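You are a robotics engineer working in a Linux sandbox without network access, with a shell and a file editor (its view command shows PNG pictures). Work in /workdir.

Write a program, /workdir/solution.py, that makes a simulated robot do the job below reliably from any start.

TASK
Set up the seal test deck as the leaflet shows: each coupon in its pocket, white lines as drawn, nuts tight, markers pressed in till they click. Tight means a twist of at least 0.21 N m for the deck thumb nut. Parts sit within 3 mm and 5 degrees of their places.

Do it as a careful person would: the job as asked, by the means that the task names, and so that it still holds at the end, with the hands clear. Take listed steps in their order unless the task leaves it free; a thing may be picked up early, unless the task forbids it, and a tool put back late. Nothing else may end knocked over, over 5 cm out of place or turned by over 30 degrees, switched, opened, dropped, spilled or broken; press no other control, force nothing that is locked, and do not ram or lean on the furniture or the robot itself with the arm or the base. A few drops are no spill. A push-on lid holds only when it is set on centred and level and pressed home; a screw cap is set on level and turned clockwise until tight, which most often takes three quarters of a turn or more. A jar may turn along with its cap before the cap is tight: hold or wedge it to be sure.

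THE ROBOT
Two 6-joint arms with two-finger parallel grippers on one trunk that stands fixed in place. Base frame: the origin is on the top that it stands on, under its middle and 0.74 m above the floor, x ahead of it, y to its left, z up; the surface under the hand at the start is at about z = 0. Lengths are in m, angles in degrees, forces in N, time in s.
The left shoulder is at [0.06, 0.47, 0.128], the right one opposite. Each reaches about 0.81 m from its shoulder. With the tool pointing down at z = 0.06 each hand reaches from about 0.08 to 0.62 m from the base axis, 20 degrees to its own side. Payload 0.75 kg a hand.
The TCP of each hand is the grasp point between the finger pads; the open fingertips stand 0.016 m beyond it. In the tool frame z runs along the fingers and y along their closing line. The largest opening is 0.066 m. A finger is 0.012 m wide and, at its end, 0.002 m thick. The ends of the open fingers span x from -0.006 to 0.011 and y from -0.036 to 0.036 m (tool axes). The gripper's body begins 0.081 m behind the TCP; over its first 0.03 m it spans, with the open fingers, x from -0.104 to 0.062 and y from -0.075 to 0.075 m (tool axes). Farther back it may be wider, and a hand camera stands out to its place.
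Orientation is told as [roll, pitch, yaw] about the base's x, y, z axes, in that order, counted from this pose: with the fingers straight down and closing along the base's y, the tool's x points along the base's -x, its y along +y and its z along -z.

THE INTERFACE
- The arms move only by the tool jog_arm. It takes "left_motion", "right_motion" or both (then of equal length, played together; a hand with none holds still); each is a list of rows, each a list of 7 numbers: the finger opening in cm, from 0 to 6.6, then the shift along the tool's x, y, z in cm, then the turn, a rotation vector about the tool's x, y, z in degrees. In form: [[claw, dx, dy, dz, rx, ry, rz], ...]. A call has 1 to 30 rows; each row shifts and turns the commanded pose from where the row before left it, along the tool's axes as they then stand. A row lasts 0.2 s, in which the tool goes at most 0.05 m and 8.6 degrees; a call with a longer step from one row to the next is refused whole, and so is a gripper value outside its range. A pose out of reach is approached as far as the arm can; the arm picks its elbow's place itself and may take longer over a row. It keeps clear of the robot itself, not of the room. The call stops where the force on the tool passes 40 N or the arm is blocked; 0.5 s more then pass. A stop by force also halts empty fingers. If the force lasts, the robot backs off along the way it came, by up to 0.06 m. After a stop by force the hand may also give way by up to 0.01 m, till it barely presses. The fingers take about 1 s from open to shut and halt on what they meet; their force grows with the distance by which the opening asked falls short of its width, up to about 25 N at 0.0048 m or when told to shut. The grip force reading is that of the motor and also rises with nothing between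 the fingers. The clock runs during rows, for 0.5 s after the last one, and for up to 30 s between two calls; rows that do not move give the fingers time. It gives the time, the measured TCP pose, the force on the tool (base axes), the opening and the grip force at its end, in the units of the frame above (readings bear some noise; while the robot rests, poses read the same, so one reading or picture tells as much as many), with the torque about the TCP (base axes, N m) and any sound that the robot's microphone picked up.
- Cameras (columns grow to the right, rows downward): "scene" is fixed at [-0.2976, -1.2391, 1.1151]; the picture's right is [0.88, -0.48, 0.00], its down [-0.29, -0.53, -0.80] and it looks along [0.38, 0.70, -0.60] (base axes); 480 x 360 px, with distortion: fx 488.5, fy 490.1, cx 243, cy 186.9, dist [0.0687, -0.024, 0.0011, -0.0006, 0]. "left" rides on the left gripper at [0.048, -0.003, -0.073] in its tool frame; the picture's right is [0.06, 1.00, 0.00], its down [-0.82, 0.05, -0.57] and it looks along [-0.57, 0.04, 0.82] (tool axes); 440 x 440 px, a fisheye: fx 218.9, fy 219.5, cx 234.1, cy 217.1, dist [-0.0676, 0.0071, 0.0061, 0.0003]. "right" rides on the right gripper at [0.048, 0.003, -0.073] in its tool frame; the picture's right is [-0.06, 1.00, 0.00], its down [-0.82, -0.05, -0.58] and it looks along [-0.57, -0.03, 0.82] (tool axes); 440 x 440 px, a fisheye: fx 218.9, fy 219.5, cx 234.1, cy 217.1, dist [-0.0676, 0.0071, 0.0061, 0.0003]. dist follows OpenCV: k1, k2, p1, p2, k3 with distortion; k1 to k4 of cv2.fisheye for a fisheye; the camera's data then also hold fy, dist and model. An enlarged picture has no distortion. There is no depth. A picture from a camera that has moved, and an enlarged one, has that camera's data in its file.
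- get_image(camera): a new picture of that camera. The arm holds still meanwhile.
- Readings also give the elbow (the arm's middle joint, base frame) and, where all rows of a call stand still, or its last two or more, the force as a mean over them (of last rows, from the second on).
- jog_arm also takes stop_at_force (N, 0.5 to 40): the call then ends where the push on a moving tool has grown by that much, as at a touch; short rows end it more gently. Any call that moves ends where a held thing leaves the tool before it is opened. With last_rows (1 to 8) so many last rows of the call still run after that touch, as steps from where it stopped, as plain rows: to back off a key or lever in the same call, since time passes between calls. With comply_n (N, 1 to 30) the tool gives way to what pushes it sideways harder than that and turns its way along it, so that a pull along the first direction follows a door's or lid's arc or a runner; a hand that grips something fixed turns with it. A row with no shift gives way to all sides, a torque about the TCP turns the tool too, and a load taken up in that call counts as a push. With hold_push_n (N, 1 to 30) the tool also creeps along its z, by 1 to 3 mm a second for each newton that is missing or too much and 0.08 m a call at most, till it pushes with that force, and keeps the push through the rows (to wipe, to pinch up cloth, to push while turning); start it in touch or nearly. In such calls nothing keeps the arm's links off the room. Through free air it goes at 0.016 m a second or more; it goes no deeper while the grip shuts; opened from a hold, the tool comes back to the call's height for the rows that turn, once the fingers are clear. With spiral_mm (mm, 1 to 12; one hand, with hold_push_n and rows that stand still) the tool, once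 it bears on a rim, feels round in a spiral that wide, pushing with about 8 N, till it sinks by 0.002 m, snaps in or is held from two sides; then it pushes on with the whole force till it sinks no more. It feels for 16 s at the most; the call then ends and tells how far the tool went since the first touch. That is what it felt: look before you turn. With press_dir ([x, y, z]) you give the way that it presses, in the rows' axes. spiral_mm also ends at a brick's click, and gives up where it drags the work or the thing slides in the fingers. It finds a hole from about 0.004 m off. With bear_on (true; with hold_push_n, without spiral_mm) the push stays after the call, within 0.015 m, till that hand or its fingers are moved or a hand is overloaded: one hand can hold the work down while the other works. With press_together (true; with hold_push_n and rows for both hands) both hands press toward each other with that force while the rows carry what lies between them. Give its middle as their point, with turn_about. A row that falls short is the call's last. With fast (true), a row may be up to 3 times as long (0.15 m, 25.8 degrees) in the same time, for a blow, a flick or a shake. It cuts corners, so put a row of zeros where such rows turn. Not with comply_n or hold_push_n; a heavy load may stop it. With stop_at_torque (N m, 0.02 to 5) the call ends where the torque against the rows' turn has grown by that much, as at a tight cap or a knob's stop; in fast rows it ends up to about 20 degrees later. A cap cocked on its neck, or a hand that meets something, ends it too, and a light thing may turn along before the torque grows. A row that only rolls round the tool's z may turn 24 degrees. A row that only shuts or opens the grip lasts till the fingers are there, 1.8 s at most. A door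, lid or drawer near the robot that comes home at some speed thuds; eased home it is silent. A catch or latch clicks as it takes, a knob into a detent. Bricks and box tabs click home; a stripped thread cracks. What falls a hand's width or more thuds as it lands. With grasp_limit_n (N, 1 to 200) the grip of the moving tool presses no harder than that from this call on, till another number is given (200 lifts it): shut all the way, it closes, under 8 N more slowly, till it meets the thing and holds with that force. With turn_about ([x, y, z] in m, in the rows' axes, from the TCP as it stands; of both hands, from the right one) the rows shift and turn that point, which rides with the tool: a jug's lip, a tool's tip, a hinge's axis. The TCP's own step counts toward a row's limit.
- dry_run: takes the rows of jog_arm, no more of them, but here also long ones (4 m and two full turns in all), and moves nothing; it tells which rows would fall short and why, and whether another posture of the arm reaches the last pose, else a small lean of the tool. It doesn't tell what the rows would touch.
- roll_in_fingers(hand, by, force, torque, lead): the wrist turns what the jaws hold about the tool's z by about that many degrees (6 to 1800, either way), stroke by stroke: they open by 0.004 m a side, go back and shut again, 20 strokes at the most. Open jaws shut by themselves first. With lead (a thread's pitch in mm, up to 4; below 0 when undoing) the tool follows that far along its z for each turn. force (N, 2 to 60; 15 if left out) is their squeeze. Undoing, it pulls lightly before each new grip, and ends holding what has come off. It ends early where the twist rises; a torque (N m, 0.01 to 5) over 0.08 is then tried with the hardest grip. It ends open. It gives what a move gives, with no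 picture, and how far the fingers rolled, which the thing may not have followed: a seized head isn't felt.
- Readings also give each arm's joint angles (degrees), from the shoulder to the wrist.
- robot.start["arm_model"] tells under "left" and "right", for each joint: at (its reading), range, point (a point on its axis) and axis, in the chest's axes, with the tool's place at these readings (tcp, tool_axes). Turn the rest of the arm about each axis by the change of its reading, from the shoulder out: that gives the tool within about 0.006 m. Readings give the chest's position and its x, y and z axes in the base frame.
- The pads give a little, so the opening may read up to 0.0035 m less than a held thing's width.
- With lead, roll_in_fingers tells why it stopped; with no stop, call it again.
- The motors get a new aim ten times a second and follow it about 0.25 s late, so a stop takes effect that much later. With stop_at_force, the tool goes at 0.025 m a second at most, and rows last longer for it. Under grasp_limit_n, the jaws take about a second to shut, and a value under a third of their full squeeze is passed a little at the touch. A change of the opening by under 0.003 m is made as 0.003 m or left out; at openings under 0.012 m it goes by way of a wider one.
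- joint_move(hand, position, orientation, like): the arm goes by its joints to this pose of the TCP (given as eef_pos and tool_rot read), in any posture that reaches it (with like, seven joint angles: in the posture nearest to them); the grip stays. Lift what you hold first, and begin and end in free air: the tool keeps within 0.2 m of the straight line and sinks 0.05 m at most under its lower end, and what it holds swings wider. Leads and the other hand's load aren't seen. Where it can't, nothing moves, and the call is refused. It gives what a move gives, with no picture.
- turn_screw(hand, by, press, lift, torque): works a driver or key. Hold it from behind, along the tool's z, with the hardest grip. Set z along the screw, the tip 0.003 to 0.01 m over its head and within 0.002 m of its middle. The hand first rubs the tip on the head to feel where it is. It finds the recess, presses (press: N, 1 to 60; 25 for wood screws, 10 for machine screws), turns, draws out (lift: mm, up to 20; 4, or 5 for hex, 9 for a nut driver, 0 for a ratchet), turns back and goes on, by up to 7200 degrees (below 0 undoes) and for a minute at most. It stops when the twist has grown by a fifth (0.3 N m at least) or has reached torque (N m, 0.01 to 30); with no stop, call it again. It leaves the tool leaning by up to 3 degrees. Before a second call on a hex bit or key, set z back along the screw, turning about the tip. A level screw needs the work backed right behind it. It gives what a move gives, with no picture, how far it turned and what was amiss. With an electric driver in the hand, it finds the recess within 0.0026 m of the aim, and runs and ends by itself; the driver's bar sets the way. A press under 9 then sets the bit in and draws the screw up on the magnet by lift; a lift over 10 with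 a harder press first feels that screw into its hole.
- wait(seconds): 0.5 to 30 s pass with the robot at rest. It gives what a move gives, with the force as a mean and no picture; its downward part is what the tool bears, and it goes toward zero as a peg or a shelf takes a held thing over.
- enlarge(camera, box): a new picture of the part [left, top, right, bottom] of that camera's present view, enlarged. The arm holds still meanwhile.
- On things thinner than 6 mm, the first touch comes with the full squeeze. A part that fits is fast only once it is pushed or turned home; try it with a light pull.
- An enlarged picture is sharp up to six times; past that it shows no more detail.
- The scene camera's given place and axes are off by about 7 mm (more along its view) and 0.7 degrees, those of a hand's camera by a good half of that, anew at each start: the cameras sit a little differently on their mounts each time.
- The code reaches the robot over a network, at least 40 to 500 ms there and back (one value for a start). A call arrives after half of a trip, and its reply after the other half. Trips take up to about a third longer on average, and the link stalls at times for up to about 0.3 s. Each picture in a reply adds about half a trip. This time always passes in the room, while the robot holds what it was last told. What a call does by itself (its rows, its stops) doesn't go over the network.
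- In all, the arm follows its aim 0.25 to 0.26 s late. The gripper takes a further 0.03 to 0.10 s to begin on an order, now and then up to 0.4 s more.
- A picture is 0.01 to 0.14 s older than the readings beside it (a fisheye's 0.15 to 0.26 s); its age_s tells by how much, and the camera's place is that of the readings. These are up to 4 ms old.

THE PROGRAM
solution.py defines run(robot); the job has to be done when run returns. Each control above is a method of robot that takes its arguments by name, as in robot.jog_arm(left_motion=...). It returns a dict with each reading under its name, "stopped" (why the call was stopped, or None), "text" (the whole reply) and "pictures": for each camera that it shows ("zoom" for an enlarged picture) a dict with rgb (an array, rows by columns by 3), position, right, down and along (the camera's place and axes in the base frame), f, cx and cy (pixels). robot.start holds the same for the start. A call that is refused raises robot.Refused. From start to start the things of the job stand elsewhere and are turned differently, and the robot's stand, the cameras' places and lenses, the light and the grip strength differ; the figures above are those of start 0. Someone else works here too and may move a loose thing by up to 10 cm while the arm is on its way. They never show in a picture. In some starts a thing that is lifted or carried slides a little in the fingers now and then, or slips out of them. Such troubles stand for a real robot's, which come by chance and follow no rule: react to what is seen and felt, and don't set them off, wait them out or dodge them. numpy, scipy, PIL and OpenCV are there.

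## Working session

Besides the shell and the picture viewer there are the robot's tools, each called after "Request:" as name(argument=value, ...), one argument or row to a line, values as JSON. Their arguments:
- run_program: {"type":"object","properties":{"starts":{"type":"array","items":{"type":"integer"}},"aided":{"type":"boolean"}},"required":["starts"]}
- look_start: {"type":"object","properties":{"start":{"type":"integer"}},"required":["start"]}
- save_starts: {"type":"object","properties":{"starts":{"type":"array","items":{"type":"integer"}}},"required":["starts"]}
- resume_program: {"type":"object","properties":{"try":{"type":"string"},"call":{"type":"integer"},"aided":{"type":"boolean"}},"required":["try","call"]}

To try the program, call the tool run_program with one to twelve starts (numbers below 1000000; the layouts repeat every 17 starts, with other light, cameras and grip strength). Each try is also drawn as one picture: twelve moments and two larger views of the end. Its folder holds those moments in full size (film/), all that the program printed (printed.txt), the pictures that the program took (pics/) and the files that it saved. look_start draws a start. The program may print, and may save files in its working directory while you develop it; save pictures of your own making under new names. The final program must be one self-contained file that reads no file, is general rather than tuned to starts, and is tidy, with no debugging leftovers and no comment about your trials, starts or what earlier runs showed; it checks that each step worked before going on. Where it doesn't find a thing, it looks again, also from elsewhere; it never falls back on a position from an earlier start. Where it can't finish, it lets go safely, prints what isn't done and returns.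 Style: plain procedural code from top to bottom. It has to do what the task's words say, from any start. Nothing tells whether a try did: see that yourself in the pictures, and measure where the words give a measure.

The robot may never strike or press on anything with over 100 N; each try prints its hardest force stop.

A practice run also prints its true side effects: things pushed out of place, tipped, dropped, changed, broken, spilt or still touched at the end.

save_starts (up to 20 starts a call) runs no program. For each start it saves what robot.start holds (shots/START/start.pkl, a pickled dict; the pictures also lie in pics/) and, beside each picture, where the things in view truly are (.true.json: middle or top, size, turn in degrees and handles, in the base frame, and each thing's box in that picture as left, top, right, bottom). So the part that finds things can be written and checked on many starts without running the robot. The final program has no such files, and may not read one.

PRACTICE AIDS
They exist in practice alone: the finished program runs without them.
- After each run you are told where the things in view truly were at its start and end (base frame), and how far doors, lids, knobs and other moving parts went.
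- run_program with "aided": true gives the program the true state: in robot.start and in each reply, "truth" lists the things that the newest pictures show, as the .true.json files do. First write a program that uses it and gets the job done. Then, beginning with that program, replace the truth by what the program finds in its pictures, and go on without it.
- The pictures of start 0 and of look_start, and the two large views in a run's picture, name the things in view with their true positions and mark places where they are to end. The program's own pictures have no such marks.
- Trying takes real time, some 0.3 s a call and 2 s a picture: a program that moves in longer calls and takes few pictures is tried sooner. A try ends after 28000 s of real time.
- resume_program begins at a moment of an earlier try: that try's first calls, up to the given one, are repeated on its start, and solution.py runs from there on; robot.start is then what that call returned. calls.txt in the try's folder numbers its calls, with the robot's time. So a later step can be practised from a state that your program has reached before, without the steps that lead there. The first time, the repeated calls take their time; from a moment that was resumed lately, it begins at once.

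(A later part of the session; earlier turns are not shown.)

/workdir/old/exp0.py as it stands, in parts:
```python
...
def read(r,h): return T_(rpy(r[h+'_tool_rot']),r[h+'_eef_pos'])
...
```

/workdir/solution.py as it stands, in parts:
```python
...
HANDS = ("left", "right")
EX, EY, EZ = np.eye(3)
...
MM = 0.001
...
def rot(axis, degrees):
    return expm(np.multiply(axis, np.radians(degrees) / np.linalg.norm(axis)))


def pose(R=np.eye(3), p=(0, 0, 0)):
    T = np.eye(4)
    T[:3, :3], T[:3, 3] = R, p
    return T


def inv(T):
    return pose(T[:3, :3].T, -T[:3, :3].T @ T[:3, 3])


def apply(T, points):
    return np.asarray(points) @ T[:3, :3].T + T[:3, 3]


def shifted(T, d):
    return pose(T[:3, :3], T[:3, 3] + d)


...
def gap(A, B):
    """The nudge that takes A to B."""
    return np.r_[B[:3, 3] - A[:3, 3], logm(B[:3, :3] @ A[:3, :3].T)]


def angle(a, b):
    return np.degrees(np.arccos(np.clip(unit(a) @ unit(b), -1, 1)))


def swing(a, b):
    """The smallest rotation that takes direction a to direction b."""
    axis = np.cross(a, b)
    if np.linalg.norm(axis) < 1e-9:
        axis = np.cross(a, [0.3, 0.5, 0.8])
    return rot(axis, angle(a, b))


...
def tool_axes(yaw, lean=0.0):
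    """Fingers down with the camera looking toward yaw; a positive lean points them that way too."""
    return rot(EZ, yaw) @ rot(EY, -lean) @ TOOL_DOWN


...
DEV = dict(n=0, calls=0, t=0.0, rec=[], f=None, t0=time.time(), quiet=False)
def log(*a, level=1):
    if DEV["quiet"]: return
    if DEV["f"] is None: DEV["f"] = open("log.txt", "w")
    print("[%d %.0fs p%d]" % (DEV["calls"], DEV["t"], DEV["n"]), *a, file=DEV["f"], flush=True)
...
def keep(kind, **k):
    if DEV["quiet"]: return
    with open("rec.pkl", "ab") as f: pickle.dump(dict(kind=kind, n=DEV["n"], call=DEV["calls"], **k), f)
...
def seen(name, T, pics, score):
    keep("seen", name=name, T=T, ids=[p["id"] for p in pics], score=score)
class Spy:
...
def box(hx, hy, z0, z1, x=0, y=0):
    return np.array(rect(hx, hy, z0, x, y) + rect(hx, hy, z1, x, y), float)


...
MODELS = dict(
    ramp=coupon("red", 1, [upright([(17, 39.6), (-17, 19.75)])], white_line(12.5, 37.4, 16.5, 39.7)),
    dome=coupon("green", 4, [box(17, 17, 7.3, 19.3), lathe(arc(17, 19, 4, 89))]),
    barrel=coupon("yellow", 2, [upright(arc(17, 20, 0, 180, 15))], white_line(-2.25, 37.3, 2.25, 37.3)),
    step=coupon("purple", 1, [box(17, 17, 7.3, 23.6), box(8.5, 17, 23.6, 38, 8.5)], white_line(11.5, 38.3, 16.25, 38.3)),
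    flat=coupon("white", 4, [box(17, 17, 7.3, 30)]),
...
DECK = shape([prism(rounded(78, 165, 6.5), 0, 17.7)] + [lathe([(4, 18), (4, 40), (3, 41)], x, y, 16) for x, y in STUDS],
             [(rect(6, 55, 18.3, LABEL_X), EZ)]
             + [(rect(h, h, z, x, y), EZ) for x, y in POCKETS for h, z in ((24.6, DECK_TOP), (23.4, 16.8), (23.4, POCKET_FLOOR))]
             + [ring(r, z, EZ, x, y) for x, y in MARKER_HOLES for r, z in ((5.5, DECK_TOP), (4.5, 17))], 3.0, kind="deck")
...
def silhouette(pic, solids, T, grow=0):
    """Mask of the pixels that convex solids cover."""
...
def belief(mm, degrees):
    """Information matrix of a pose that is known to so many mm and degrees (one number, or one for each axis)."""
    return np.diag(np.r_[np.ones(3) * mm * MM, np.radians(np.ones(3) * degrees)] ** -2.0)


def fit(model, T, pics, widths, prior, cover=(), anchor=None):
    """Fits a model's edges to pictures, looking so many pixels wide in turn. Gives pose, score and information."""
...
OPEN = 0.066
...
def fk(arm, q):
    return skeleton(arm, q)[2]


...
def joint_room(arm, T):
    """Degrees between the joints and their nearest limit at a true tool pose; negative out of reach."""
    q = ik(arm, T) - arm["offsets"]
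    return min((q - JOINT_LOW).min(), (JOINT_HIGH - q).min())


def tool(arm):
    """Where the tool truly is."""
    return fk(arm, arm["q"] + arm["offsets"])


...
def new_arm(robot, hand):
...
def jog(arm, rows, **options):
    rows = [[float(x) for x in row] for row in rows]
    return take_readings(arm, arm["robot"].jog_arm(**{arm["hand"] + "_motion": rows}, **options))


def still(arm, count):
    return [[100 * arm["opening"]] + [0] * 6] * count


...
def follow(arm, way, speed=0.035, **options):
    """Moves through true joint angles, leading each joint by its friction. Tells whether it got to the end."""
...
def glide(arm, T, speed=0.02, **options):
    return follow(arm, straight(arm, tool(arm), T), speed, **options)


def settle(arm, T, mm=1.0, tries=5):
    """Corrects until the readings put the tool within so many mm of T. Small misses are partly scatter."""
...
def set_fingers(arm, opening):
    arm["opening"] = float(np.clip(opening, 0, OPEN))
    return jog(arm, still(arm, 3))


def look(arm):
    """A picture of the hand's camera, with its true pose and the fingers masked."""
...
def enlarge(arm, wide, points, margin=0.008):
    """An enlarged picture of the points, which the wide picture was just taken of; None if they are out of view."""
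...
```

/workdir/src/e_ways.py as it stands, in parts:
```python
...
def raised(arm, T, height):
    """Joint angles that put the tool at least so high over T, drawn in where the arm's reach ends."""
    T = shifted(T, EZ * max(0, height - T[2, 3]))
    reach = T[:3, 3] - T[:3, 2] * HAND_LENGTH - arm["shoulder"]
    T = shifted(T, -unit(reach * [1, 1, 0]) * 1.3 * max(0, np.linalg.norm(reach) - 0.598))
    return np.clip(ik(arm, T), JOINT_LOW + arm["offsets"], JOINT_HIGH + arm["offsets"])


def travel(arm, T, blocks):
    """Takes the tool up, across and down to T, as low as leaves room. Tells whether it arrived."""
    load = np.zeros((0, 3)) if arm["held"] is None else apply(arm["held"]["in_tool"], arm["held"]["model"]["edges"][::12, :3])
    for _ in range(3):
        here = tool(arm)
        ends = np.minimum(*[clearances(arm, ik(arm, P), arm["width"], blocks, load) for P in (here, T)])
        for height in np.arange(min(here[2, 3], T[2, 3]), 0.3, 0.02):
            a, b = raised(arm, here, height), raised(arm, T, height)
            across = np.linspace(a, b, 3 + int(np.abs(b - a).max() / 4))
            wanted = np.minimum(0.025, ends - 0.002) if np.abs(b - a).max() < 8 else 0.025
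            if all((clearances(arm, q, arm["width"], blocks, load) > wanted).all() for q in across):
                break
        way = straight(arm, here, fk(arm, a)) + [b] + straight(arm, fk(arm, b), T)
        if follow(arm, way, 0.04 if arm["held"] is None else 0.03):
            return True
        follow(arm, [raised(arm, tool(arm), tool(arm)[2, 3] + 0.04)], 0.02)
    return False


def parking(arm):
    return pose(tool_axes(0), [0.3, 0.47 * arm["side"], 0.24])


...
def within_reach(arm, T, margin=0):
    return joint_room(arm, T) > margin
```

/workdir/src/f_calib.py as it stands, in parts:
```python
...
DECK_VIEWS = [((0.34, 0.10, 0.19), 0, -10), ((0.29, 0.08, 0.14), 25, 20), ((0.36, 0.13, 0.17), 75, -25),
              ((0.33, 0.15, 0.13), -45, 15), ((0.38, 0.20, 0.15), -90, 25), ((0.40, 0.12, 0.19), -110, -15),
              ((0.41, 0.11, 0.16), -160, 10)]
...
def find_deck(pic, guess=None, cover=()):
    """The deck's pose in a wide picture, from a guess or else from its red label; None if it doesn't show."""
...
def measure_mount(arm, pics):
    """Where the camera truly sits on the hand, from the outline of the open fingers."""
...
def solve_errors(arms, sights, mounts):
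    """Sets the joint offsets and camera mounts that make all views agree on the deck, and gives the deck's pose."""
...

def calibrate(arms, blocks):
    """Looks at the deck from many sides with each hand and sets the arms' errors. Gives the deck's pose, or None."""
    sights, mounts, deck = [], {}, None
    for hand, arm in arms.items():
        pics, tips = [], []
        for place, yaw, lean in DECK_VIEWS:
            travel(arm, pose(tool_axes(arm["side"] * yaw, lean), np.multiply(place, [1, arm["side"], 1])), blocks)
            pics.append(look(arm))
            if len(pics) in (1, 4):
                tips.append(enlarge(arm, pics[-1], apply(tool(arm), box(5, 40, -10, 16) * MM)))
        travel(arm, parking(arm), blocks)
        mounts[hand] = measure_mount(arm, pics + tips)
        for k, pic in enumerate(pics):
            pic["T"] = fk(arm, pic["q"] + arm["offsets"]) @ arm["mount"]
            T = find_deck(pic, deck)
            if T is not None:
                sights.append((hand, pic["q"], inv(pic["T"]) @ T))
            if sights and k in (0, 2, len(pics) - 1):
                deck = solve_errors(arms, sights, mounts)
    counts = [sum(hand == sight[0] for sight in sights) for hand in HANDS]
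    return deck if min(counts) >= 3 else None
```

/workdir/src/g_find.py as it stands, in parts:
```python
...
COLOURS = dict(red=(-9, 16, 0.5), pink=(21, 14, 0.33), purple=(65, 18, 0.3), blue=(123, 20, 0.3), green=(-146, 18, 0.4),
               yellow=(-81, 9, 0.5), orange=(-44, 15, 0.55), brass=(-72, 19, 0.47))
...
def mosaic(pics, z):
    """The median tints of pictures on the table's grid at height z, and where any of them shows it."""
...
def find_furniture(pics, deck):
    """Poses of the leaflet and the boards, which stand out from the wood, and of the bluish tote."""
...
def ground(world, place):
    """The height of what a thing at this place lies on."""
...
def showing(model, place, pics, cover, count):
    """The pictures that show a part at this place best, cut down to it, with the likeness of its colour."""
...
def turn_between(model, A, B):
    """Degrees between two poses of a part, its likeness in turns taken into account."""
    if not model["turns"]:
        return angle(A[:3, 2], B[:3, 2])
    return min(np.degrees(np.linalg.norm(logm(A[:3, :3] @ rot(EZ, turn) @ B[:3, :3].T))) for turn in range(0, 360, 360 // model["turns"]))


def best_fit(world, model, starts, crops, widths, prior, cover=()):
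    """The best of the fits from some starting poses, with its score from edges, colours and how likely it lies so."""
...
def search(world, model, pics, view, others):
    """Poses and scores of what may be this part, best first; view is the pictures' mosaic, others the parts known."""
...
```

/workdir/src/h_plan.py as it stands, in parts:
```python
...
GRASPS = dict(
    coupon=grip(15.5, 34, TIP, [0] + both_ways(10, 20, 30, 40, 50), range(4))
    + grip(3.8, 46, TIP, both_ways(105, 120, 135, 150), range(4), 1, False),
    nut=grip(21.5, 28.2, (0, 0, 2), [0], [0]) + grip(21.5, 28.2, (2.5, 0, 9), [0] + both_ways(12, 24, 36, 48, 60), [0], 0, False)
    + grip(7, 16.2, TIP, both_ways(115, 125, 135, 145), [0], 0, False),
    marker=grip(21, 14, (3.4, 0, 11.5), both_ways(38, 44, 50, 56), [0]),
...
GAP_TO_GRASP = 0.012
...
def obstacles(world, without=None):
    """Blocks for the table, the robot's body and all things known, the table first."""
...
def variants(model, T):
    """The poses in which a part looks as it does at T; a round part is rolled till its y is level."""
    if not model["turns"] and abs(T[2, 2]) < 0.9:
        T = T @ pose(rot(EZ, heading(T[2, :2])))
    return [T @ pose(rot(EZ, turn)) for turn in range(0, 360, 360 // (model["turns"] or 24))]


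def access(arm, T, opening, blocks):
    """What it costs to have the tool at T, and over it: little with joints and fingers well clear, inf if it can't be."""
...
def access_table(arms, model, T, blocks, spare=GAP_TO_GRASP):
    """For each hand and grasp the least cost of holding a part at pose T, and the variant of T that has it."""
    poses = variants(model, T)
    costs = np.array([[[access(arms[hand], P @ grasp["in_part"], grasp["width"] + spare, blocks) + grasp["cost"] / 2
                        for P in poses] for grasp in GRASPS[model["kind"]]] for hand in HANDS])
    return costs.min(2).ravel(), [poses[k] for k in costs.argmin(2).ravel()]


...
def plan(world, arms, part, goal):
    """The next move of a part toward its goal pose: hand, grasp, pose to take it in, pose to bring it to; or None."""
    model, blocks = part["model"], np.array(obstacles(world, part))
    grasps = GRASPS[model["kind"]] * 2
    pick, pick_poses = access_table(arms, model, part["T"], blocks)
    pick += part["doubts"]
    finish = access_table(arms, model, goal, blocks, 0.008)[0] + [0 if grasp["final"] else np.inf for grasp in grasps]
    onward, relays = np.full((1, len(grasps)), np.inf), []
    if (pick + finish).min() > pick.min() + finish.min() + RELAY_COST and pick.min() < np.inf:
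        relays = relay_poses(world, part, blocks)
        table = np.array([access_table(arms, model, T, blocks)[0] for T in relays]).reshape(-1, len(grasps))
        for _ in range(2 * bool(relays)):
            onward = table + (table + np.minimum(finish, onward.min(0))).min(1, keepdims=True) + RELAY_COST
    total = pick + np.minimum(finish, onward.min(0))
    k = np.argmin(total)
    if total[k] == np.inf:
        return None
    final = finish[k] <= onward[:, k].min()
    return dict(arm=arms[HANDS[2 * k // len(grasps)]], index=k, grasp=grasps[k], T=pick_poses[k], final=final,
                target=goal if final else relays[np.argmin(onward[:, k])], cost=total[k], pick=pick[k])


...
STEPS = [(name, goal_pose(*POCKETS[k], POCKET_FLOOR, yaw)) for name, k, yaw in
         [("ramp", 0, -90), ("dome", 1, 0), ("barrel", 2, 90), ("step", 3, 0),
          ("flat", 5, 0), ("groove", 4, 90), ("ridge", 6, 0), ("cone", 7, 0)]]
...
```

```bash
cd /workdir && python3 - <<'E'
s=open('src/f_calib.py').read()
a=s.index('def calibrate')
s=s[:a]+'''def tour(arm, views, blocks):
    """Yields a picture from each view; the views are given for the left hand and mirrored for the right one."""
    for place, yaw, lean in views:
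        travel(arm, pose(tool_axes(arm["side"] * yaw, lean), np.multiply(place, [1, arm["side"], 1])), blocks)
        yield look(arm)


def calibrate(arms, blocks):
    """Looks at the deck from many sides with each hand, and sets the arms' errors and the cameras' grey.
    Gives the deck's pose, or None, and the pictures."""
    sights, mounts, deck, pics = [], {}, None, {hand: [] for hand in HANDS}
    for hand, arm in arms.items():
        tips = []
        for pic in tour(arm, DECK_VIEWS, blocks):
            pics[hand].append(pic)
            if len(pics[hand]) in (1, 4):
                tips.append(enlarge(arm, pic, apply(tool(arm), box(5, 40, -10, 16) * MM)))
        travel(arm, parking(arm), blocks)
        mounts[hand] = measure_mount(arm, pics[hand] + tips)
        for k, pic in enumerate(pics[hand]):
            pic["T"] = fk(arm, pic["q"] + arm["offsets"]) @ arm["mount"]
            T = find_deck(pic, deck)
            if T is not None:
                sights.append((hand, pic["q"], inv(pic["T"]) @ T))
            if sights and k in (0, 2, len(DECK_VIEWS) - 1):
                deck = solve_errors(arms, sights, mounts)
    if min(sum(hand == sight[0] for sight in sights) for hand in HANDS) < 3:
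        return None, []
    for hand, arm in arms.items():
        for pic in pics[hand]:
            pic["T"] = fk(arm, pic["q"] + arm["offsets"]) @ arm["mount"]
        grey = np.median(np.vstack([pic["tint"][silhouette(pic, [box(55, 160, 17, 18, 10) * MM], deck) & pic["free"] > 0]
                                    for pic in pics[hand]]), 0)
        arm["grey"] = arm["grey"] + grey
        for pic in pics[hand]:
            pic["tint"] -= grey
    return deck, pics["left"] + pics["right"]
'''
open('src/f_calib.py','w').write(s)
s=open('src/h_plan.py').read()
s=s.replace('''    pick, pick_poses = access_table(arms, model, part["T"], blocks)
''','''    sunk = EZ * np.clip(max(ground(world, p) - p[2] for p in apply(part["T"], model["hull"][::1 + len(model["hull"]) // 40])), 0, 0.005)
    pick, pick_poses = access_table(arms, model, shifted(part["T"], sunk), blocks)
''').replace('T=pick_poses[k], final','T=shifted(pick_poses[k], -sunk), final')
open('src/h_plan.py','w').write(s)
s=open('src/e_ways.py').read()
s=s.replace('''        if follow(arm, way, 0.04 if arm["held"] is None else 0.03):
            return True
''','''        if follow(arm, way, 0.04 if arm["held"] is None else 0.03):
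            return True
        if arm["held"] is not None and not holding(arm):
            break
''')
s=s.replace('''def travel(''','''def holding(arm):
    return abs(arm["width"] + 0.001 - arm["held"]["width"]) < 0.0045


def travel(''')
s=s.replace("joint_room(arm, T) > margin","joint_room(arm, T) > margin")
open('src/e_ways.py','w').write(s)
E
cat > src/i_survey.py <<'E'
from h_plan import *
# ---------------------------------------------------------------- keeping track of the parts

TABLE_VIEWS = [((0.27, 0.22, 0.22), -20, -10), ((0.21, 0.22, 0.22), -120, 0), ((0.32, 0.38, 0.22), -160, 10),
               ((0.40, 0.32, 0.22), -90, -10), ((0.45, 0.27, 0.22), 20, 10), ((0.38, 0.40, 0.22), 90, 5),
               ((0.49, 0.42, 0.21), -25, 0), ((0.30, 0.40, 0.22), 0, -15)]
SURE, LIKELY = 0.62, 0.45


def middle(part):
    return apply(part["T"], part["model"]["middle"])


def known(world, without=None):
    return [(part["model"], part["T"]) for part in world["parts"] if part["T"] is not None and part is not without]


def find_missing(world, pics, least=LIKELY):
    """Looks in the pictures for the parts whose place isn't known, the coloured ones first."""
    view = mosaic(pics, 0.02)
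    for part in sorted(world["parts"], key=lambda part: (part["model"]["colour"] not in COLOURS) + (part["model"]["kind"] != "coupon")):
        if part["T"] is None and not part["in_hand"]:
            found = search(world, part["model"], pics, view, known(world))
            if found and found[0][1] > least:
                part["T"], part["score"] = found[0]
                seen(part["name"], part["T"], [], part["score"])  #DEV
            log("find", part["name"], [(np.round(T[:3, 3] / MM).tolist(), round(angle(T[:3, 2], EZ)), round(s, 2)) for T, s in found[:2]])  #DEV


def survey(world, arms, pics, shift=(0, 0, 0)):
    """Looks the table over with both hands, for the furniture and for missing parts."""
    for arm in arms.values():
        pics = pics + list(tour(arm, [(np.add(place, shift), yaw, lean) for place, yaw, lean in TABLE_VIEWS], obstacles(world)))
        travel(arm, parking(arm), obstacles(world))
    if world["furniture"] is None:
        world["furniture"] = find_furniture(pics, world["deck"])
    find_missing(world, pics)


def nearest_variant(model, T, like):
    """Of the poses in which a part looks as at T, the one turned most like another."""
    if not model["turns"]:
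        return pose(swing(like[:3, 2], T[:3, 2]) @ like[:3, :3], T[:3, 3])
    return max(variants(model, T), key=lambda P: P[:3, 0] @ like[:3, 0])


def close_ups(arm, model, T, wide):
    """The wide picture and an enlarged one, cut down to a part at pose T."""
    zoom = enlarge(arm, wide, apply(T, model["hull"] if model["kind"] != "bar" else model["solids"][1]))
    return showing(model, apply(T, model["middle"]), [pic for pic in (zoom, wide) if pic is not None], (), 2)


def inspect(world, arm, part):
    """Looks at a part from where the hand stands and notes its pose; its place is forgotten if it isn't seen."""
    model, before, wide = part["model"], part["T"], look(arm)
    cover = [item for item in known(world, part) if np.linalg.norm(item[1][:3, 3] - before[:3, 3]) < 0.17]
    crops = showing(model, middle(part), [wide], (), 1)
    T, score = best_fit(world, model, [before], crops, (8, 5, 3, 1.5, 1), belief(6, 6), cover) if crops else (None, 0)
    if score < SURE + 0.1:
        found = search(world, model, [wide], mosaic([wide], 0.02), known(world, part))
        T, score = max(found + [(T, score + 0.05)], key=lambda item: item[1])
    crops = close_ups(arm, model, T, wide) if score > 0.3 else []
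    if crops:
        starts = [T @ pose(rot(EZ, turn)) for turn in range(0, 360 // model["turns"], 90)] if model["kind"] == "coupon" else [T]
        T, score = best_fit(world, model, starts, crops, (6, 4, 2, 1.5), belief(6, 6), cover)
        seen(part["name"], T, crops, score)  #DEV
    log("inspect", part["name"], round(score, 2), None if T is None else (np.round(gap(before, nearest_variant(model, T, before))[:3] / MM, 1), round(turn_between(model, T, before), 1)))  #DEV
    part["T"], part["score"] = (nearest_variant(model, T, before), score) if score > LIKELY else (None, 0)
    return wide
E
cat > src/j_move.py <<'E'
from i_survey import *
# ---------------------------------------------------------------- picking up and setting down

def use(world, arms, arm):
    """Clears the way for one hand by parking the other."""
    for other in arms.values():
        if other is not arm and np.linalg.norm(tool(other)[:3, 3] - parking(other)[:3, 3]) > 0.03:
            travel(other, parking(other), obstacles(world))


def over(arm, T, height):
    """The pose so high over T, or as near to that as the arm reaches."""
    return fk(arm, raised(arm, T, T[2, 3] + height))


def let_go(world, arm):
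    """Opens the fingers a little and lifts the hand clear."""
    held, arm["held"] = arm["held"], None
    held["part"].update(in_hand=False, T=tool(arm) @ held["in_tool"])
    set_fingers(arm, held["width"] + 0.009)
    glide(arm, over(arm, tool(arm), 0.055))
    set_fingers(arm, OPEN)


def pick_up(world, move, part):
    """Looks at the part from over it and grips it. Tells whether the hand holds it."""
    arm, grasp, model = move["arm"], move["grasp"], part["model"]
    part["T"] = move["T"]
    if not travel(arm, over(arm, part["T"] @ grasp["in_part"], 0.06), obstacles(world)):
        part["doubts"][move["index"]] += 4
        return False
    inspect(world, arm, part)
    if part["T"] is None or np.linalg.norm(part["T"][:3, 3] - move["T"][:3, 3]) > 0.012 or turn_between(model, part["T"], move["T"]) > 12:
        return False
    T = part["T"] @ grasp["in_part"]
    arm["opening"] = grasp["width"] + GAP_TO_GRASP
    glide(arm, over(arm, T, 0.025))
    settle(arm, over(arm, T, 0.025), 1.5)
    reached = glide(arm, T, 0.01) and settle(arm, T, 1.2)
    log("at grasp", np.round(gap(T, tool(arm))[:3] / MM, 1), arm["force"])  #DEV
    arm["held"] = dict(part=part, model=model, width=grasp["width"], in_tool=inv(tool(arm)) @ part["T"])
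    if reached:
        set_fingers(arm, 0)
    log("shut", arm["width"])  #DEV
    if not reached or not holding(arm):
        part["doubts"][move["index"]] += 1
        let_go(world, arm)
        return False
    arm["held"]["in_tool"][1, 3] -= apply(arm["held"]["in_tool"], grasp["in_part"][:3, 3])[1]
    part.update(in_hand=True, T=None)
    glide(arm, over(arm, tool(arm), 0.025), 0.012)
    return True


def measure_hold(arm, wide):
    """Measures how the held part sits in the hand. Gives the pictures, or None if it doesn't show there."""
    held = arm["held"]
    model, T = held["model"], tool(arm) @ held["in_tool"]
    crops = showing(model, apply(T, model["middle"]), [wide], (), 1) or [wide]
    prior = np.kron(np.eye(2), tool(arm)[:3, :3]) @ belief((3, 1, 3), (2, 6, 2)) @ np.kron(np.eye(2), tool(arm)[:3, :3].T)
    T = fit(model, T, [wide], (8, 5, 3, 1.5), prior)[0]
    zoom = enlarge(arm, wide, apply(T, model["hull"]), 0.012)
    pics = [pic for pic in (zoom, wide) if pic is not None]
    T, score, _ = fit(model, T, pics, (4, 2, 1.5), prior)
    seen("held " + held["part"]["name"], T, pics, score)  #DEV
    change = gap(held["in_tool"], inv(tool(arm)) @ T)  #DEV
    log("hold", round(score, 2), np.round(change[:3] / MM, 1), np.round(np.degrees(change[3:]), 1), "w", arm["width"])  #DEV
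    if score > 0.35:
        held["in_tool"] = inv(tool(arm)) @ T
        return pics


def measure_deck(world, arm, pics):
    """The deck's pose as this hand sees it from here, or None."""
    cover = [item for item in known(world) if np.linalg.norm(item[1][:3, 3] - world["deck"][:3, 3]) < 0.25]
    if arm["held"] is not None:
        cover.append((arm["held"]["model"], tool(arm) @ arm["held"]["in_tool"]))
    T = fit(DECK, world["deck"], pics[-1:], (8, 5, 3, 1.5), belief(4, 1), cover)[0]
    T, score, _ = fit(DECK, T, pics, (3, 1.5, 1), belief(4, 1), cover)
    seen("deck", T, pics, score)  #DEV
    change = gap(world["deck"], T)  #DEV
    log("deck", round(score, 2), np.round(change[:3] / MM, 1), np.round(np.degrees(change[3:]), 1))  #DEV
    return T if score > 0.3 else None


def press(arm, newtons, rows, way=-EZ, **options):
    """Creeps along a way of the base frame till the tool pushes with so many newtons."""
    arm["slack"] = np.zeros(6)
    return jog(arm, still(arm, rows), hold_push_n=newtons, press_dir=[float(x) for x in tool(arm)[:3, :3].T @ way], **options)


def best_hold(world, arm, target):
    """The variant of a target pose to which the hand can best bring what it holds, and the cost."""
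    held, blocks = arm["held"], np.array(obstacles(world))
    return min(((T, access(arm, T @ inv(held["in_tool"]), held["width"] + 0.008, blocks)) for T in variants(held["model"], target)),
               key=lambda item: item[1])


def line_up(world, arm, goal, height):
    """Brings the held part over its pose on the deck, going by pictures of both. Gives that pose, or None."""
    held = arm["held"]
    T, cost = best_hold(world, arm, world["deck"] @ goal)
    log("line up", held["part"]["name"], round(cost, 1))  #DEV
    goal = inv(world["deck"]) @ T
    travel(arm, shifted(T, EZ * (height + 0.008)) @ inv(held["in_tool"]), obstacles(world))
    for _ in range(4):
        pics = measure_hold(arm, look(arm)) if holding(arm) else None
        deck = None if pics is None else measure_deck(world, arm, pics)
        if deck is None:
            return None
        T = nearest_variant(held["model"], deck @ goal, tool(arm) @ held["in_tool"])
        aim = T @ pose(p=EZ * height) @ inv(held["in_tool"])
        miss = gap(tool(arm), aim)
        log("  miss", np.round(miss[:3] / MM, 1), np.round(np.degrees(miss[3:]), 1))  #DEV
        if np.linalg.norm(miss[:3]) < 0.002 and np.linalg.norm(miss[3:]) < 0.02:
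            break
        settle(arm, aim, 1.0)
    return T


def seat_coupon(world, arm, goal):
    T = line_up(world, arm, goal, 0.0115)
    if T is None:
        return
    def where():  #DEV
        d = gap(T, tool(arm) @ arm["held"]["in_tool"])  #DEV
        log("  at", np.round(d[:3] / MM, 1), np.round(np.degrees(d[3:]), 1), arm["force"])  #DEV
    where()  #DEV
    press(arm, 5, 6)
    where()  #DEV
    if (tool(arm) @ arm["held"]["in_tool"])[2, 3] > T[2, 3] + 0.003:
        press(arm, 8, 10, spiral_mm=3)
        where()  #DEV
    let_go(world, arm)


def is_seated(world, arm, part, goal):
    wide = inspect(world, arm, part)
    deck = measure_deck(world, arm, [wide])
    if part["T"] is None or deck is None:
        return False
    T = inv(deck) @ part["T"]
    log("seated?", part["name"], np.round((T[:3, 3] - goal[:3, 3]) / MM, 1), round(turn_between(part["model"], T, goal), 1))  #DEV
    return np.linalg.norm(T[:3, 3] - goal[:3, 3]) < 0.0027 and turn_between(part["model"], T, goal) < 4


def set_down(world, arm, target):
    held = arm["held"]
    T = best_hold(world, arm, target)[0]
    travel(arm, shifted(T, EZ * 0.015) @ inv(held["in_tool"]), obstacles(world))
    if holding(arm):
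        measure_hold(arm, look(arm))
        settle(arm, shifted(T, EZ * 0.006) @ inv(held["in_tool"]), 2)
        press(arm, 2, 5)
        log("set down", np.round(gap(T, tool(arm) @ held["in_tool"])[:3] / MM, 1), arm["force"])  #DEV
    let_go(world, arm)
E
cat > src/k_main.py <<'E'
from j_move import *
def run(robot):
    robot = Spy(robot)  #DEV
    arms = {hand: new_arm(robot, hand) for hand in HANDS}
    parts = [dict(name=name, model=MODELS[name], T=None, score=0, in_hand=False, done=False,
                  doubts=np.zeros(2 * len(GRASPS[MODELS[name]["kind"]]))) for name, _ in STEPS]
    world = dict(deck=None, furniture=None, parts=parts)
    for arm in arms.values():
        travel(arm, parking(arm), obstacles(world))
    world["deck"], pics = calibrate(arms, obstacles(world))
    survey(world, arms, pics)
    for name, goal in STEPS[:8]:
        part = [p for p in parts if p["name"] == name][0]
        for attempt in range(4):
            keep("state", world=dict(world, parts=[{k: v for k, v in p.items() if k != "model"} for p in parts]), arms={h: {k: v for k, v in a.items() if k != "robot"} for h, a in arms.items()}, step=name)  #DEV
            if part["T"] is None:
                survey(world, arms, [])
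            move = None if part["T"] is None else plan(world, arms, part, world["deck"] @ goal)
            if move is None:
                log("no plan", name)
                break
            arm = move["arm"]
            log("=== ", name, arm["hand"], "final" if move["final"] else "relay", round(move["cost"], 1), "lean", round(angle((move["T"] @ move["grasp"]["in_part"])[:3, 2], -EZ)))
            use(world, arms, arm)
            if not pick_up(world, move, part):
                continue
            if move["final"]:
                seat_coupon(world, arm, goal)
                if arm["held"] is not None:
                    let_go(world, arm)
                if is_seated(world, arm, part, goal):
                    part["done"] = True
                    break
            else:
                set_down(world, arm, move["target"])
    log("wall", time.time() - DEV["t0"])
E
cat > mk.sh <<'E'
#!/bin/bash
cd /workdir && python3 build.py solution.py a_geom z_dev b_shapes c_vision d_arm e_ways f_calib g_find h_plan i_survey j_move "$@" && python3 -c "import solution"
E
chmod +x mk.sh; cat build.py; ./mk.sh k_main
```

```text
import sys,re
final='--final' in sys.argv
args=[a for a in sys.argv[1:] if a!='--final']
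out=[]
for f in args[1:]:
    if final and f=='z_dev': continue
    t=open('/workdir/src/'+f+'.py').read()
    t=re.sub(r'^from [a-z]_\w+ import \*\n','',t,flags=re.M)
    if final: t=re.sub(r'^.*#DEV\n','',t,flags=re.M)
    out.append(t.strip('\n')+'\n')
open('/workdir/'+args[0],'w').write('\n\n'.join(out))
```

Request:
run_program(
  starts=[34,35],
)

```text
start 34: the program ran to its end; ended at 644 s after 411 calls; force stops 1, the hardest at 41 N; side effects: none; picture: runs/011_start34/film.png
truly, at the start (base frame, m): deck plate middle [0.38, -0.016, 0.021], turned -87.0 degrees; ramp coupon middle [0.318, 0.436, 0.025], turned -94.0 degrees; dome coupon middle [0.365, -0.339, 0.026], turned -90.0 degrees; barrel coupon middle [0.36, 0.289, 0.027], turned -90.0 degrees; step coupon middle [0.382, -0.251, 0.027], turned 75.0 degrees; groove coupon middle [0.3, -0.257, 0.026], turned 101.0 degrees; flat coupon middle [0.439, 0.325, 0.023], turned -32.0 degrees; ridge coupon middle [0.229, -0.269, 0.027], turned 170.0 degrees; cone coupon middle [0.291, 0.198, 0.027], turned 152.0 degrees; clamp bar middle [0.356, -0.414, 0.043], turned 0.0 degrees; deck thumb nut middle [0.551, 0.285, 0.014], turned 168.0 degrees; tracking marker middle [0.248, 0.367, 0.016], turned -156.0 degrees; deck thumb nut middle [0.187, 0.185, 0.014], turned -32.0 degrees; tracking marker middle [0.478, 0.386, 0.016], turned -50.0 degrees; coupon board middle [0.37, 0.299, 0.011], turned -90.0 degrees; deck leaflet middle [0.618, -0.002, 0.133], turned -88.0 degrees
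truly, at the end (base frame, m): deck plate middle [0.38, -0.016, 0.021], turned -87.0 degrees; ramp coupon middle [0.409, 0.072, 0.032], turned -87.0 degrees; dome coupon middle [0.413, 0.015, 0.03], turned -88.0 degrees; barrel coupon middle [0.415, -0.043, 0.031], turned -87.0 degrees; step coupon middle [0.418, -0.102, 0.031], turned 3.0 degrees; groove coupon middle [0.341, 0.069, 0.03], turned 93.0 degrees; flat coupon middle [0.345, 0.011, 0.027], turned -87.0 degrees; ridge coupon middle [0.347, -0.047, 0.031], turned -177.0 degrees; cone coupon middle [0.35, -0.105, 0.031], turned -177.0 degrees; clamp bar middle [0.356, -0.414, 0.043], turned 0.0 degrees; deck thumb nut middle [0.551, 0.285, 0.014], turned 168.0 degrees; deck thumb nut middle [0.187, 0.185, 0.014], turned -32.0 degrees; tracking marker middle [0.478, 0.386, 0.016], turned -50.0 degrees; teal t-shirt middle [0.353, -0.587, 0.036], its own corners (two of the hem, then the upper outer ends) [[0.358, -0.666, 0.005], [0.349, -0.594, 0.005], [0.451, -0.538, 0.005], [0.276, -0.642, 0.005]], the middle of its top edge [0.376, -0.503, 0.009], 20% lying open; clamp board middle [0.355, -0.329, 0.008], turned -90.0 degrees; soft goods tote middle [0.362, -0.59, 0.045], turned -90.0 degrees

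start 35: the program ran to its end; ended at 978 s after 515 calls; force stops 0; side effects: none; picture: runs/011_start35/film.png
truly, at the start (base frame, m): deck plate middle [0.396, 0.042, 0.021], turned -92.0 degrees; ramp coupon middle [0.563, 0.349, 0.02], turned 3.0 degrees; dome coupon middle [0.38, -0.284, 0.026], turned -90.0 degrees; barrel coupon middle [0.36, 0.339, 0.027], turned -90.0 degrees; step coupon middle [0.374, -0.168, 0.027], turned 13.0 degrees; groove coupon middle [0.179, -0.168, 0.018], turned 172.0 degrees; flat coupon middle [0.639, 0.405, 0.015], turned 46.0 degrees; ridge coupon middle [0.223, -0.25, 0.024], turned -120.0 degrees; cone coupon middle [0.253, 0.408, 0.027], turned 38.0 degrees; clamp bar middle [0.328, -0.392, 0.035], turned 178.0 degrees; deck thumb nut middle [0.162, 0.203, 0.014], turned -4.0 degrees; tracking marker middle [0.354, 0.477, 0.012], turned -141.0 degrees; deck thumb nut middle [0.209, 0.199, 0.014], turned 95.0 degrees; tracking marker middle [0.243, 0.302, 0.015], turned -104.0 degrees; coupon board middle [0.37, 0.349, 0.011], turned -90.0 degrees; clamp board middle [0.37, -0.274, 0.008], turned -90.0 degrees
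truly, at the end (base frame, m): deck plate middle [0.397, 0.042, 0.021], turned -92.0 degrees; ramp coupon middle [0.434, 0.127, 0.032], turned -92.0 degrees; dome coupon middle [0.431, 0.069, 0.03], turned 88.0 degrees; barrel coupon middle [0.43, 0.011, 0.031], turned -92.0 degrees; step coupon middle [0.427, -0.046, 0.031], turned -2.0 degrees; groove coupon middle [0.365, 0.13, 0.03], turned -92.0 degrees; flat coupon middle [0.364, 0.072, 0.027], turned -92.0 degrees; ridge coupon middle [0.362, 0.014, 0.031], turned 178.0 degrees; cone coupon middle [0.359, -0.043, 0.031], turned -92.0 degrees; clamp bar middle [0.328, -0.392, 0.035], turned 178.0 degrees; deck thumb nut middle [0.162, 0.203, 0.014], turned -4.0 degrees; tracking marker middle [0.354, 0.477, 0.012], turned -141.0 degrees; deck thumb nut middle [0.209, 0.199, 0.014], turned 95.0 degrees; tracking marker middle [0.243, 0.302, 0.015], turned -104.0 degrees; yellow hose plug middle [0.282, 0.542, 0.015], turned -178.0 degrees; red hose plug middle [0.316, 0.542, 0.015], turned 0.0 degrees
```

```bash
cd /workdir && grep -v "settle\|find\|solved" runs/011_start34/log.txt | cut -c1-190 | head -120
```

```text
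[19 35s p9] mount left [2.2 0.1 1.1] [ 0.31 -0.24  0.5 ] 0.87
[36 67s p18] mount right [-1.  -0.5  2.4] [0.41 0.29 0.07] 0.86
[70 130s p34] ===  ramp left final 1.4 lean 11
[73 143s p36] inspect ramp 0.8 (array([ 0.3, -2.2,  3.4]), np.float64(89.9))
[73 143s p36] ===  ramp left final 1.5 lean 19
[76 150s p38] inspect ramp 0.81 (array([0.6, 2.2, 2.7]), np.float64(92.6))
[76 150s p38] ===  ramp left final 1.4 lean 2
[79 155s p40] inspect ramp 0.88 (array([-1.1,  0. , -0.7]), np.float64(5.0))
[82 160s p40] at grasp [ 0.3  0.6 -0.1] [0.8 0.1 0.6]
[83 161s p40] shut 0.0335
[84 163s p40] line up ramp 1.4
[87 168s p42] hold 0.65 [-0.9 -1.8  2.7] [ 7.8 -0.2  0.5] w 0.0335
[87 168s p42] deck 0.62 [-0.5 -0.3 -0.7] [ 0.3 -0.1 -0. ]
[87 168s p42]   miss [-4.6 -5.3 -1. ] [7.1 0.6 0.4]
[92 171s p44] hold 0.6 [ 2.3 -0.4 -2.1] [0.9 1.8 0.7] w 0.0335
[92 171s p44] deck 0.63 [-0.4 -0.2 -0.6] [ 0.3 -0.1  0. ]
[92 171s p44]   miss [ 1.2  0.5 -1.7] [ 0.9 -1.9  0.6]
[97 175s p46] hold 0.54 [0. 0. 0.] [-0.   0.1 -0.1] w 0.0335
[97 175s p46] deck 0.65 [-0.6 -0.3 -0.4] [ 0.3 -0.   0. ]
[97 175s p46]   miss [-0.3  0.8  0.1] [-0.1  0.1 -0.1]
[97 175s p46]   at [ 0.3 -0.9 11.4] [ 0.1 -0.1  0.1] [ 0.3 -0.4 -0.9]
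[98 177s p46]   at [ 1.  -1.   8.8] [-0.1 -0.5 -0.1] [0.1 1.5 4.8]
[99 194s p46]    > jog_arm ['the left tool went since the first touch: [-0.0028, 0.0012, -0.0051]']
[99 194s p46]   at [-1.8 -0.7  3.7] [-2.1 -0.1 -0.9] [-8.  -1.1  5.1]
[104 199s p48] inspect ramp 1.01 (array([ 1.6,  0.8, -4.1]), np.float64(2.0))
[104 199s p48] deck 0.63 [-0.4 -0.4 -1. ] [ 0.2  0.  -0. ]
[104 199s p48] seated? ramp [-0.3  0.2  0.3] 0.8
[104 199s p48] ===  dome right final 2.3 lean 8
[108 207s p50] inspect dome 1.01 (array([-0.1,  0.6, -0.8]), np.float64(2.7))
[111 212s p50] at grasp [0.  0.5 1. ] [ 0.3 -0.3  1.5]
[112 213s p50] shut 0.033
[113 215s p50] line up dome 1.8
[116 219s p52] hold 0.69 [ 0.  -0.  -1.2] [ 0.  -0.6  0. ] w 0.033
[116 219s p52] deck 0.57 [0.7 0.6 0.9] [-0.1  0.6  0. ]
[116 219s p52]   miss [-4.6  1.3 -4.1] [ 1.6  0.9 -0. ]
[123 225s p54] hold 0.66 [-0.1  0.2  0.2] [-0.5  0.1 -0.2] w 0.033
[123 225s p54] deck 0.56 [0.6 0.4 1. ] [-0.1  0.5  0. ]
[123 225s p54]   miss [-0.6  0.7 -1.2] [-0.   0.4  0.2]
[123 225s p54]   at [ 1.  -0.7 12.7] [ 0.  -0.4 -0.2] [-2.2 -3.9 -1.5]
[124 228s p54]   at [1.7 1.3 6.5] [ 0.9 -0.9 -0.2] [ 0.2 -0.9  9.3]
[125 235s p54]    > jog_arm ['the right tool went since the first touch: [-0.0018, -0.0018, -0.007]', 'stopped in row 10 (right hand): it sank and bears again, or is held from two sides; the
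[125 235s p54]   at [ 0.  -0.  -0.3] [ 1.5 -1.  -1. ] [0.5 1.4 4.6]
[130 241s p56] inspect dome 0.98 (array([ 0.3, -0.2,  0.7]), np.float64(2.8))
[130 241s p56] deck 0.58 [0.8 0.5 0.4] [-0.   0.8  0. ]
[130 241s p56] seated? dome [ 0.1 -0.3  1.1] 1.5
[130 241s p56] ===  barrel left final 2.6 lean 19
[134 249s p58] inspect barrel 1.07 (array([ 0.1, -0.6,  1.8]), np.float64(1.0))
[144 261s p58] at grasp [-0.1  0.8 -0.5] [1.8 0.4 2. ]
[145 263s p58] shut 0.033
[146 265s p58] line up barrel 2.7
[149 269s p60] hold 0.77 [-1.3  0.3  0.4] [ 0.1 -0.  -0.3] w 0.033
[149 269s p60] deck 0.66 [-0.6 -0.5  0.2] [-0.2  0.5 -0. ]
[149 269s p60]   miss [-1.   0.8 -5. ] [-0.8  0.8  0.2]
[155 274s p62] hold 0.73 [ 0.2 -0.2 -0.2] [0.1 0.1 0.2] w 0.033
[155 274s p62] deck 0.63 [-0.2 -1.  -0.3] [-0.7  0.3  0.1]
[155 274s p62]   miss [-1.1 -0.1  0.5] [-0.1 -0.4  0.4]
[155 274s p62]   at [ 0.9  0.3 11. ] [ 0.1  0.4 -0.4] [ 2.4 -3.1 -0.8]
[156 276s p62]   at [ 3.6 -2.9  8. ] [-1.  -0.7 -0.2] [ 1.7 -2.8  6.1]
[157 284s p62]    > jog_arm ['the left tool went since the first touch: [-0.0048, 0.0037, -0.0073]', 'stopped in row 10 (left hand): it sank and bears again, or is held from two sides; the c
[157 284s p62]   at [-1.3 -0.4  1.1] [-3.2 -1.3 -0.6] [-1.   0.8  2.3]
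[162 289s p64] inspect barrel 1.03 (array([1.2, 0.6, 1.7]), np.float64(3.5))
[162 289s p64] deck 0.64 [-0.2 -0.9  0.3] [-0.2  0.3 -0. ]
[162 289s p64] seated? barrel [0.  0.3 2.5] 1.8
[162 289s p64] ===  step right final 1.4 lean 1
[166 300s p66] inspect step 1.01 (array([-1.1,  0.8, -0.5]), np.float64(0.5))
[172 308s p66] at grasp [-0.3 -0.2 -0.9] [2.5 1.3 0.3]
[173 310s p66] shut 0.033
[174 311s p66] line up step 1.8
[177 315s p68] hold 0.59 [-0.4  0.  -0.4] [ 0.1 -1.   0.4] w 0.033
[177 315s p68] deck 0.65 [0.2 0.5 0.7] [ 0.1  0.3 -0. ]
[177 315s p68]   miss [ -1.9  -0.3 -11.4] [-0.8  0.7  0.3]
[184 322s p70] hold 0.59 [ 0.  -0.1 -0.3] [ 0.4 -0.2 -0. ] w 0.033
[184 322s p70] deck 0.65 [-0.3  0.3  0.6] [0.1 0.3 0.1]
[184 322s p70]   miss [-0.5 -0.9 -0.4] [-0.3  0.5  0.2]
[184 322s p70]   at [ 0.7  1.  11.9] [ 0.3 -0.5 -0.2] [ 2.9  3.2 -1.2]
[185 324s p70]   at [1.9 2.7 6.7] [ 1.1 -1.3 -0.3] [0.9 1.2 6.4]
[186 331s p70]    > jog_arm ['the right tool went since the first touch: [-0.002, -0.0026, -0.0064]', 'stopped in row 10 (right hand): it sank and bears again, or is held from two sides; the
[186 331s p70]   at [-0.1  0.5  0.5] [ 1.9 -2.  -0.6] [0.3 0.8 4.5]
[191 336s p72] inspect step 1.02 (array([-0.4, -0.6, -1. ]), np.float64(2.7))
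[191 336s p72] deck 0.62 [0.1 0.3 0.7] [ 0.2  0.5 -0.1]
[191 336s p72] seated? step [-0.6  0.  -0.3] 0.5
[191 336s p72] ===  flat left final 1.4 lean 2
[195 344s p74] inspect flat 1.08 (array([-0.5,  0.9,  1.2]), np.float64(2.3))
[198 348s p74] at grasp [-0.5 -0.6  0.2] [-0.4 -0.4  0.8]
[199 350s p74] shut 0.033
[200 351s p74] line up flat 1.3
[203 356s p76] hold 0.6 [ 0.6  0.1 -1.8] [ 0.3 -0.4  0.1] w 0.033
[203 356s p76] deck 0.68 [-0.7 -0.1 -0.1] [0.3 0.3 0.1]
[203 356s p76]   miss [ -3.6   0.8 -10. ] [-0.1  1.4  0.1]
[210 361s p78] hold 0.57 [ 0.4 -0.2 -0.6] [-0.   0.6 -0.1] w 0.033
[210 361s p78] deck 0.71 [-0.6  0.1  0. ] [0.3 0.2 0.1]
[210 361s p78]   miss [ 0.5 -0.4  1.2] [-0.1 -0.8 -0.1]
[210 361s p78]   at [-0.8  0.4 10.3] [0.1 0.8 0.1] [ 0.6 -1.2 -0.3]
[211 364s p78]   at [ 1.1 -1.8  6.6] [-0.6  0.3  0.2] [ 0.2  1.2 10.3]
[212 369s p78]    > jog_arm ['the left tool went since the first touch: [-0.0008, 0.0012, -0.0065]', 'stopped in row 10 (left hand): it sank and bears again, or is held from two sides; the c
[212 369s p78]   at [ 0.2 -1.   0.3] [-0.8  0.1  0.2] [-0.2  0.4  2.2]
[217 374s p80] inspect flat 0.93 (array([ 0.3,  1. , -1.1]), np.float64(0.9))
[217 374s p80] deck 0.7 [-1.  -0.3 -0.1] [ 0.3 -0.   0.1]
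[217 374s p80] seated? flat [ 0.9  0.3 -0.5] 0.1
[217 374s p80] ===  groove right final 2.4 lean 20
[221 382s p82] inspect groove 1.03 (array([-0.2,  0.5,  0.6]), np.float64(1.0))
[227 390s p82] at grasp [ 0.2  1.2 -0. ] [1.3 2.6 4.8]
[228 391s p82] shut 0.0395
[231 396s p82] ===  groove right final 2.4 lean 20
[235 403s p84] inspect groove 1.01 (array([ 1.5, -2.4, -0.9]), np.float64(1.0))
[239 409s p84] at grasp [0.7 0.4 0.3] [ 1.4 -0.2  4.6]
[240 410s p84] shut 0.0333
[241 412s p84] line up groove 2.1
[244 416s p86] hold 0.67 [0.9 0.2 0.3] [-0.1 -0.1  0.1] w 0.0333
[244 416s p86] deck 0.65 [0.8 0.7 0.9] [ 0.2  0.3 -0.1]
[244 416s p86]   miss [-1.2 -0.9 -3.5] [1.1 0.9 0.2]
[251 422s p88] hold 0.65 [ 0.6 -0.   0.5] [-0.1  1.5  0.1] w 0.0333
[251 422s p88] deck 0.63 [1.  0.7 1.2] [-0.   0.3 -0. ]
[251 422s p88]   miss [0.3 0.4 1.3] [-1.6 -0.4  0. ]
[256 425s p90] hold 0.62 [ 0.4 -0.   0. ] [ 0.1  0.8 -0.1] w 0.0333
[256 425s p90] deck 0.65 [0.9 0.9 1.2] [-0.1  0.3 -0. ]
[256 425s p90]   miss [-0.3  0.1 -0.7] [-0.8 -0.3  0. ]
[256 425s p90]   at [ 0.2  0.3 12.3] [ 0.8  0.3 -0. ] [-2.5 -5.9 -0.8]
[257 427s p90]   at [1.7 2.9 6.8] [ 1.6 -0.3  0.2] [-0.3 -5.  10.4]
[258 434s p90]    > jog_arm ['the right tool went since the first touch: [-0.0027, -0.0022, -0.0073]', 'stopped in row 10 (right hand): it sank and bears again, or is held from two sides; th
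```

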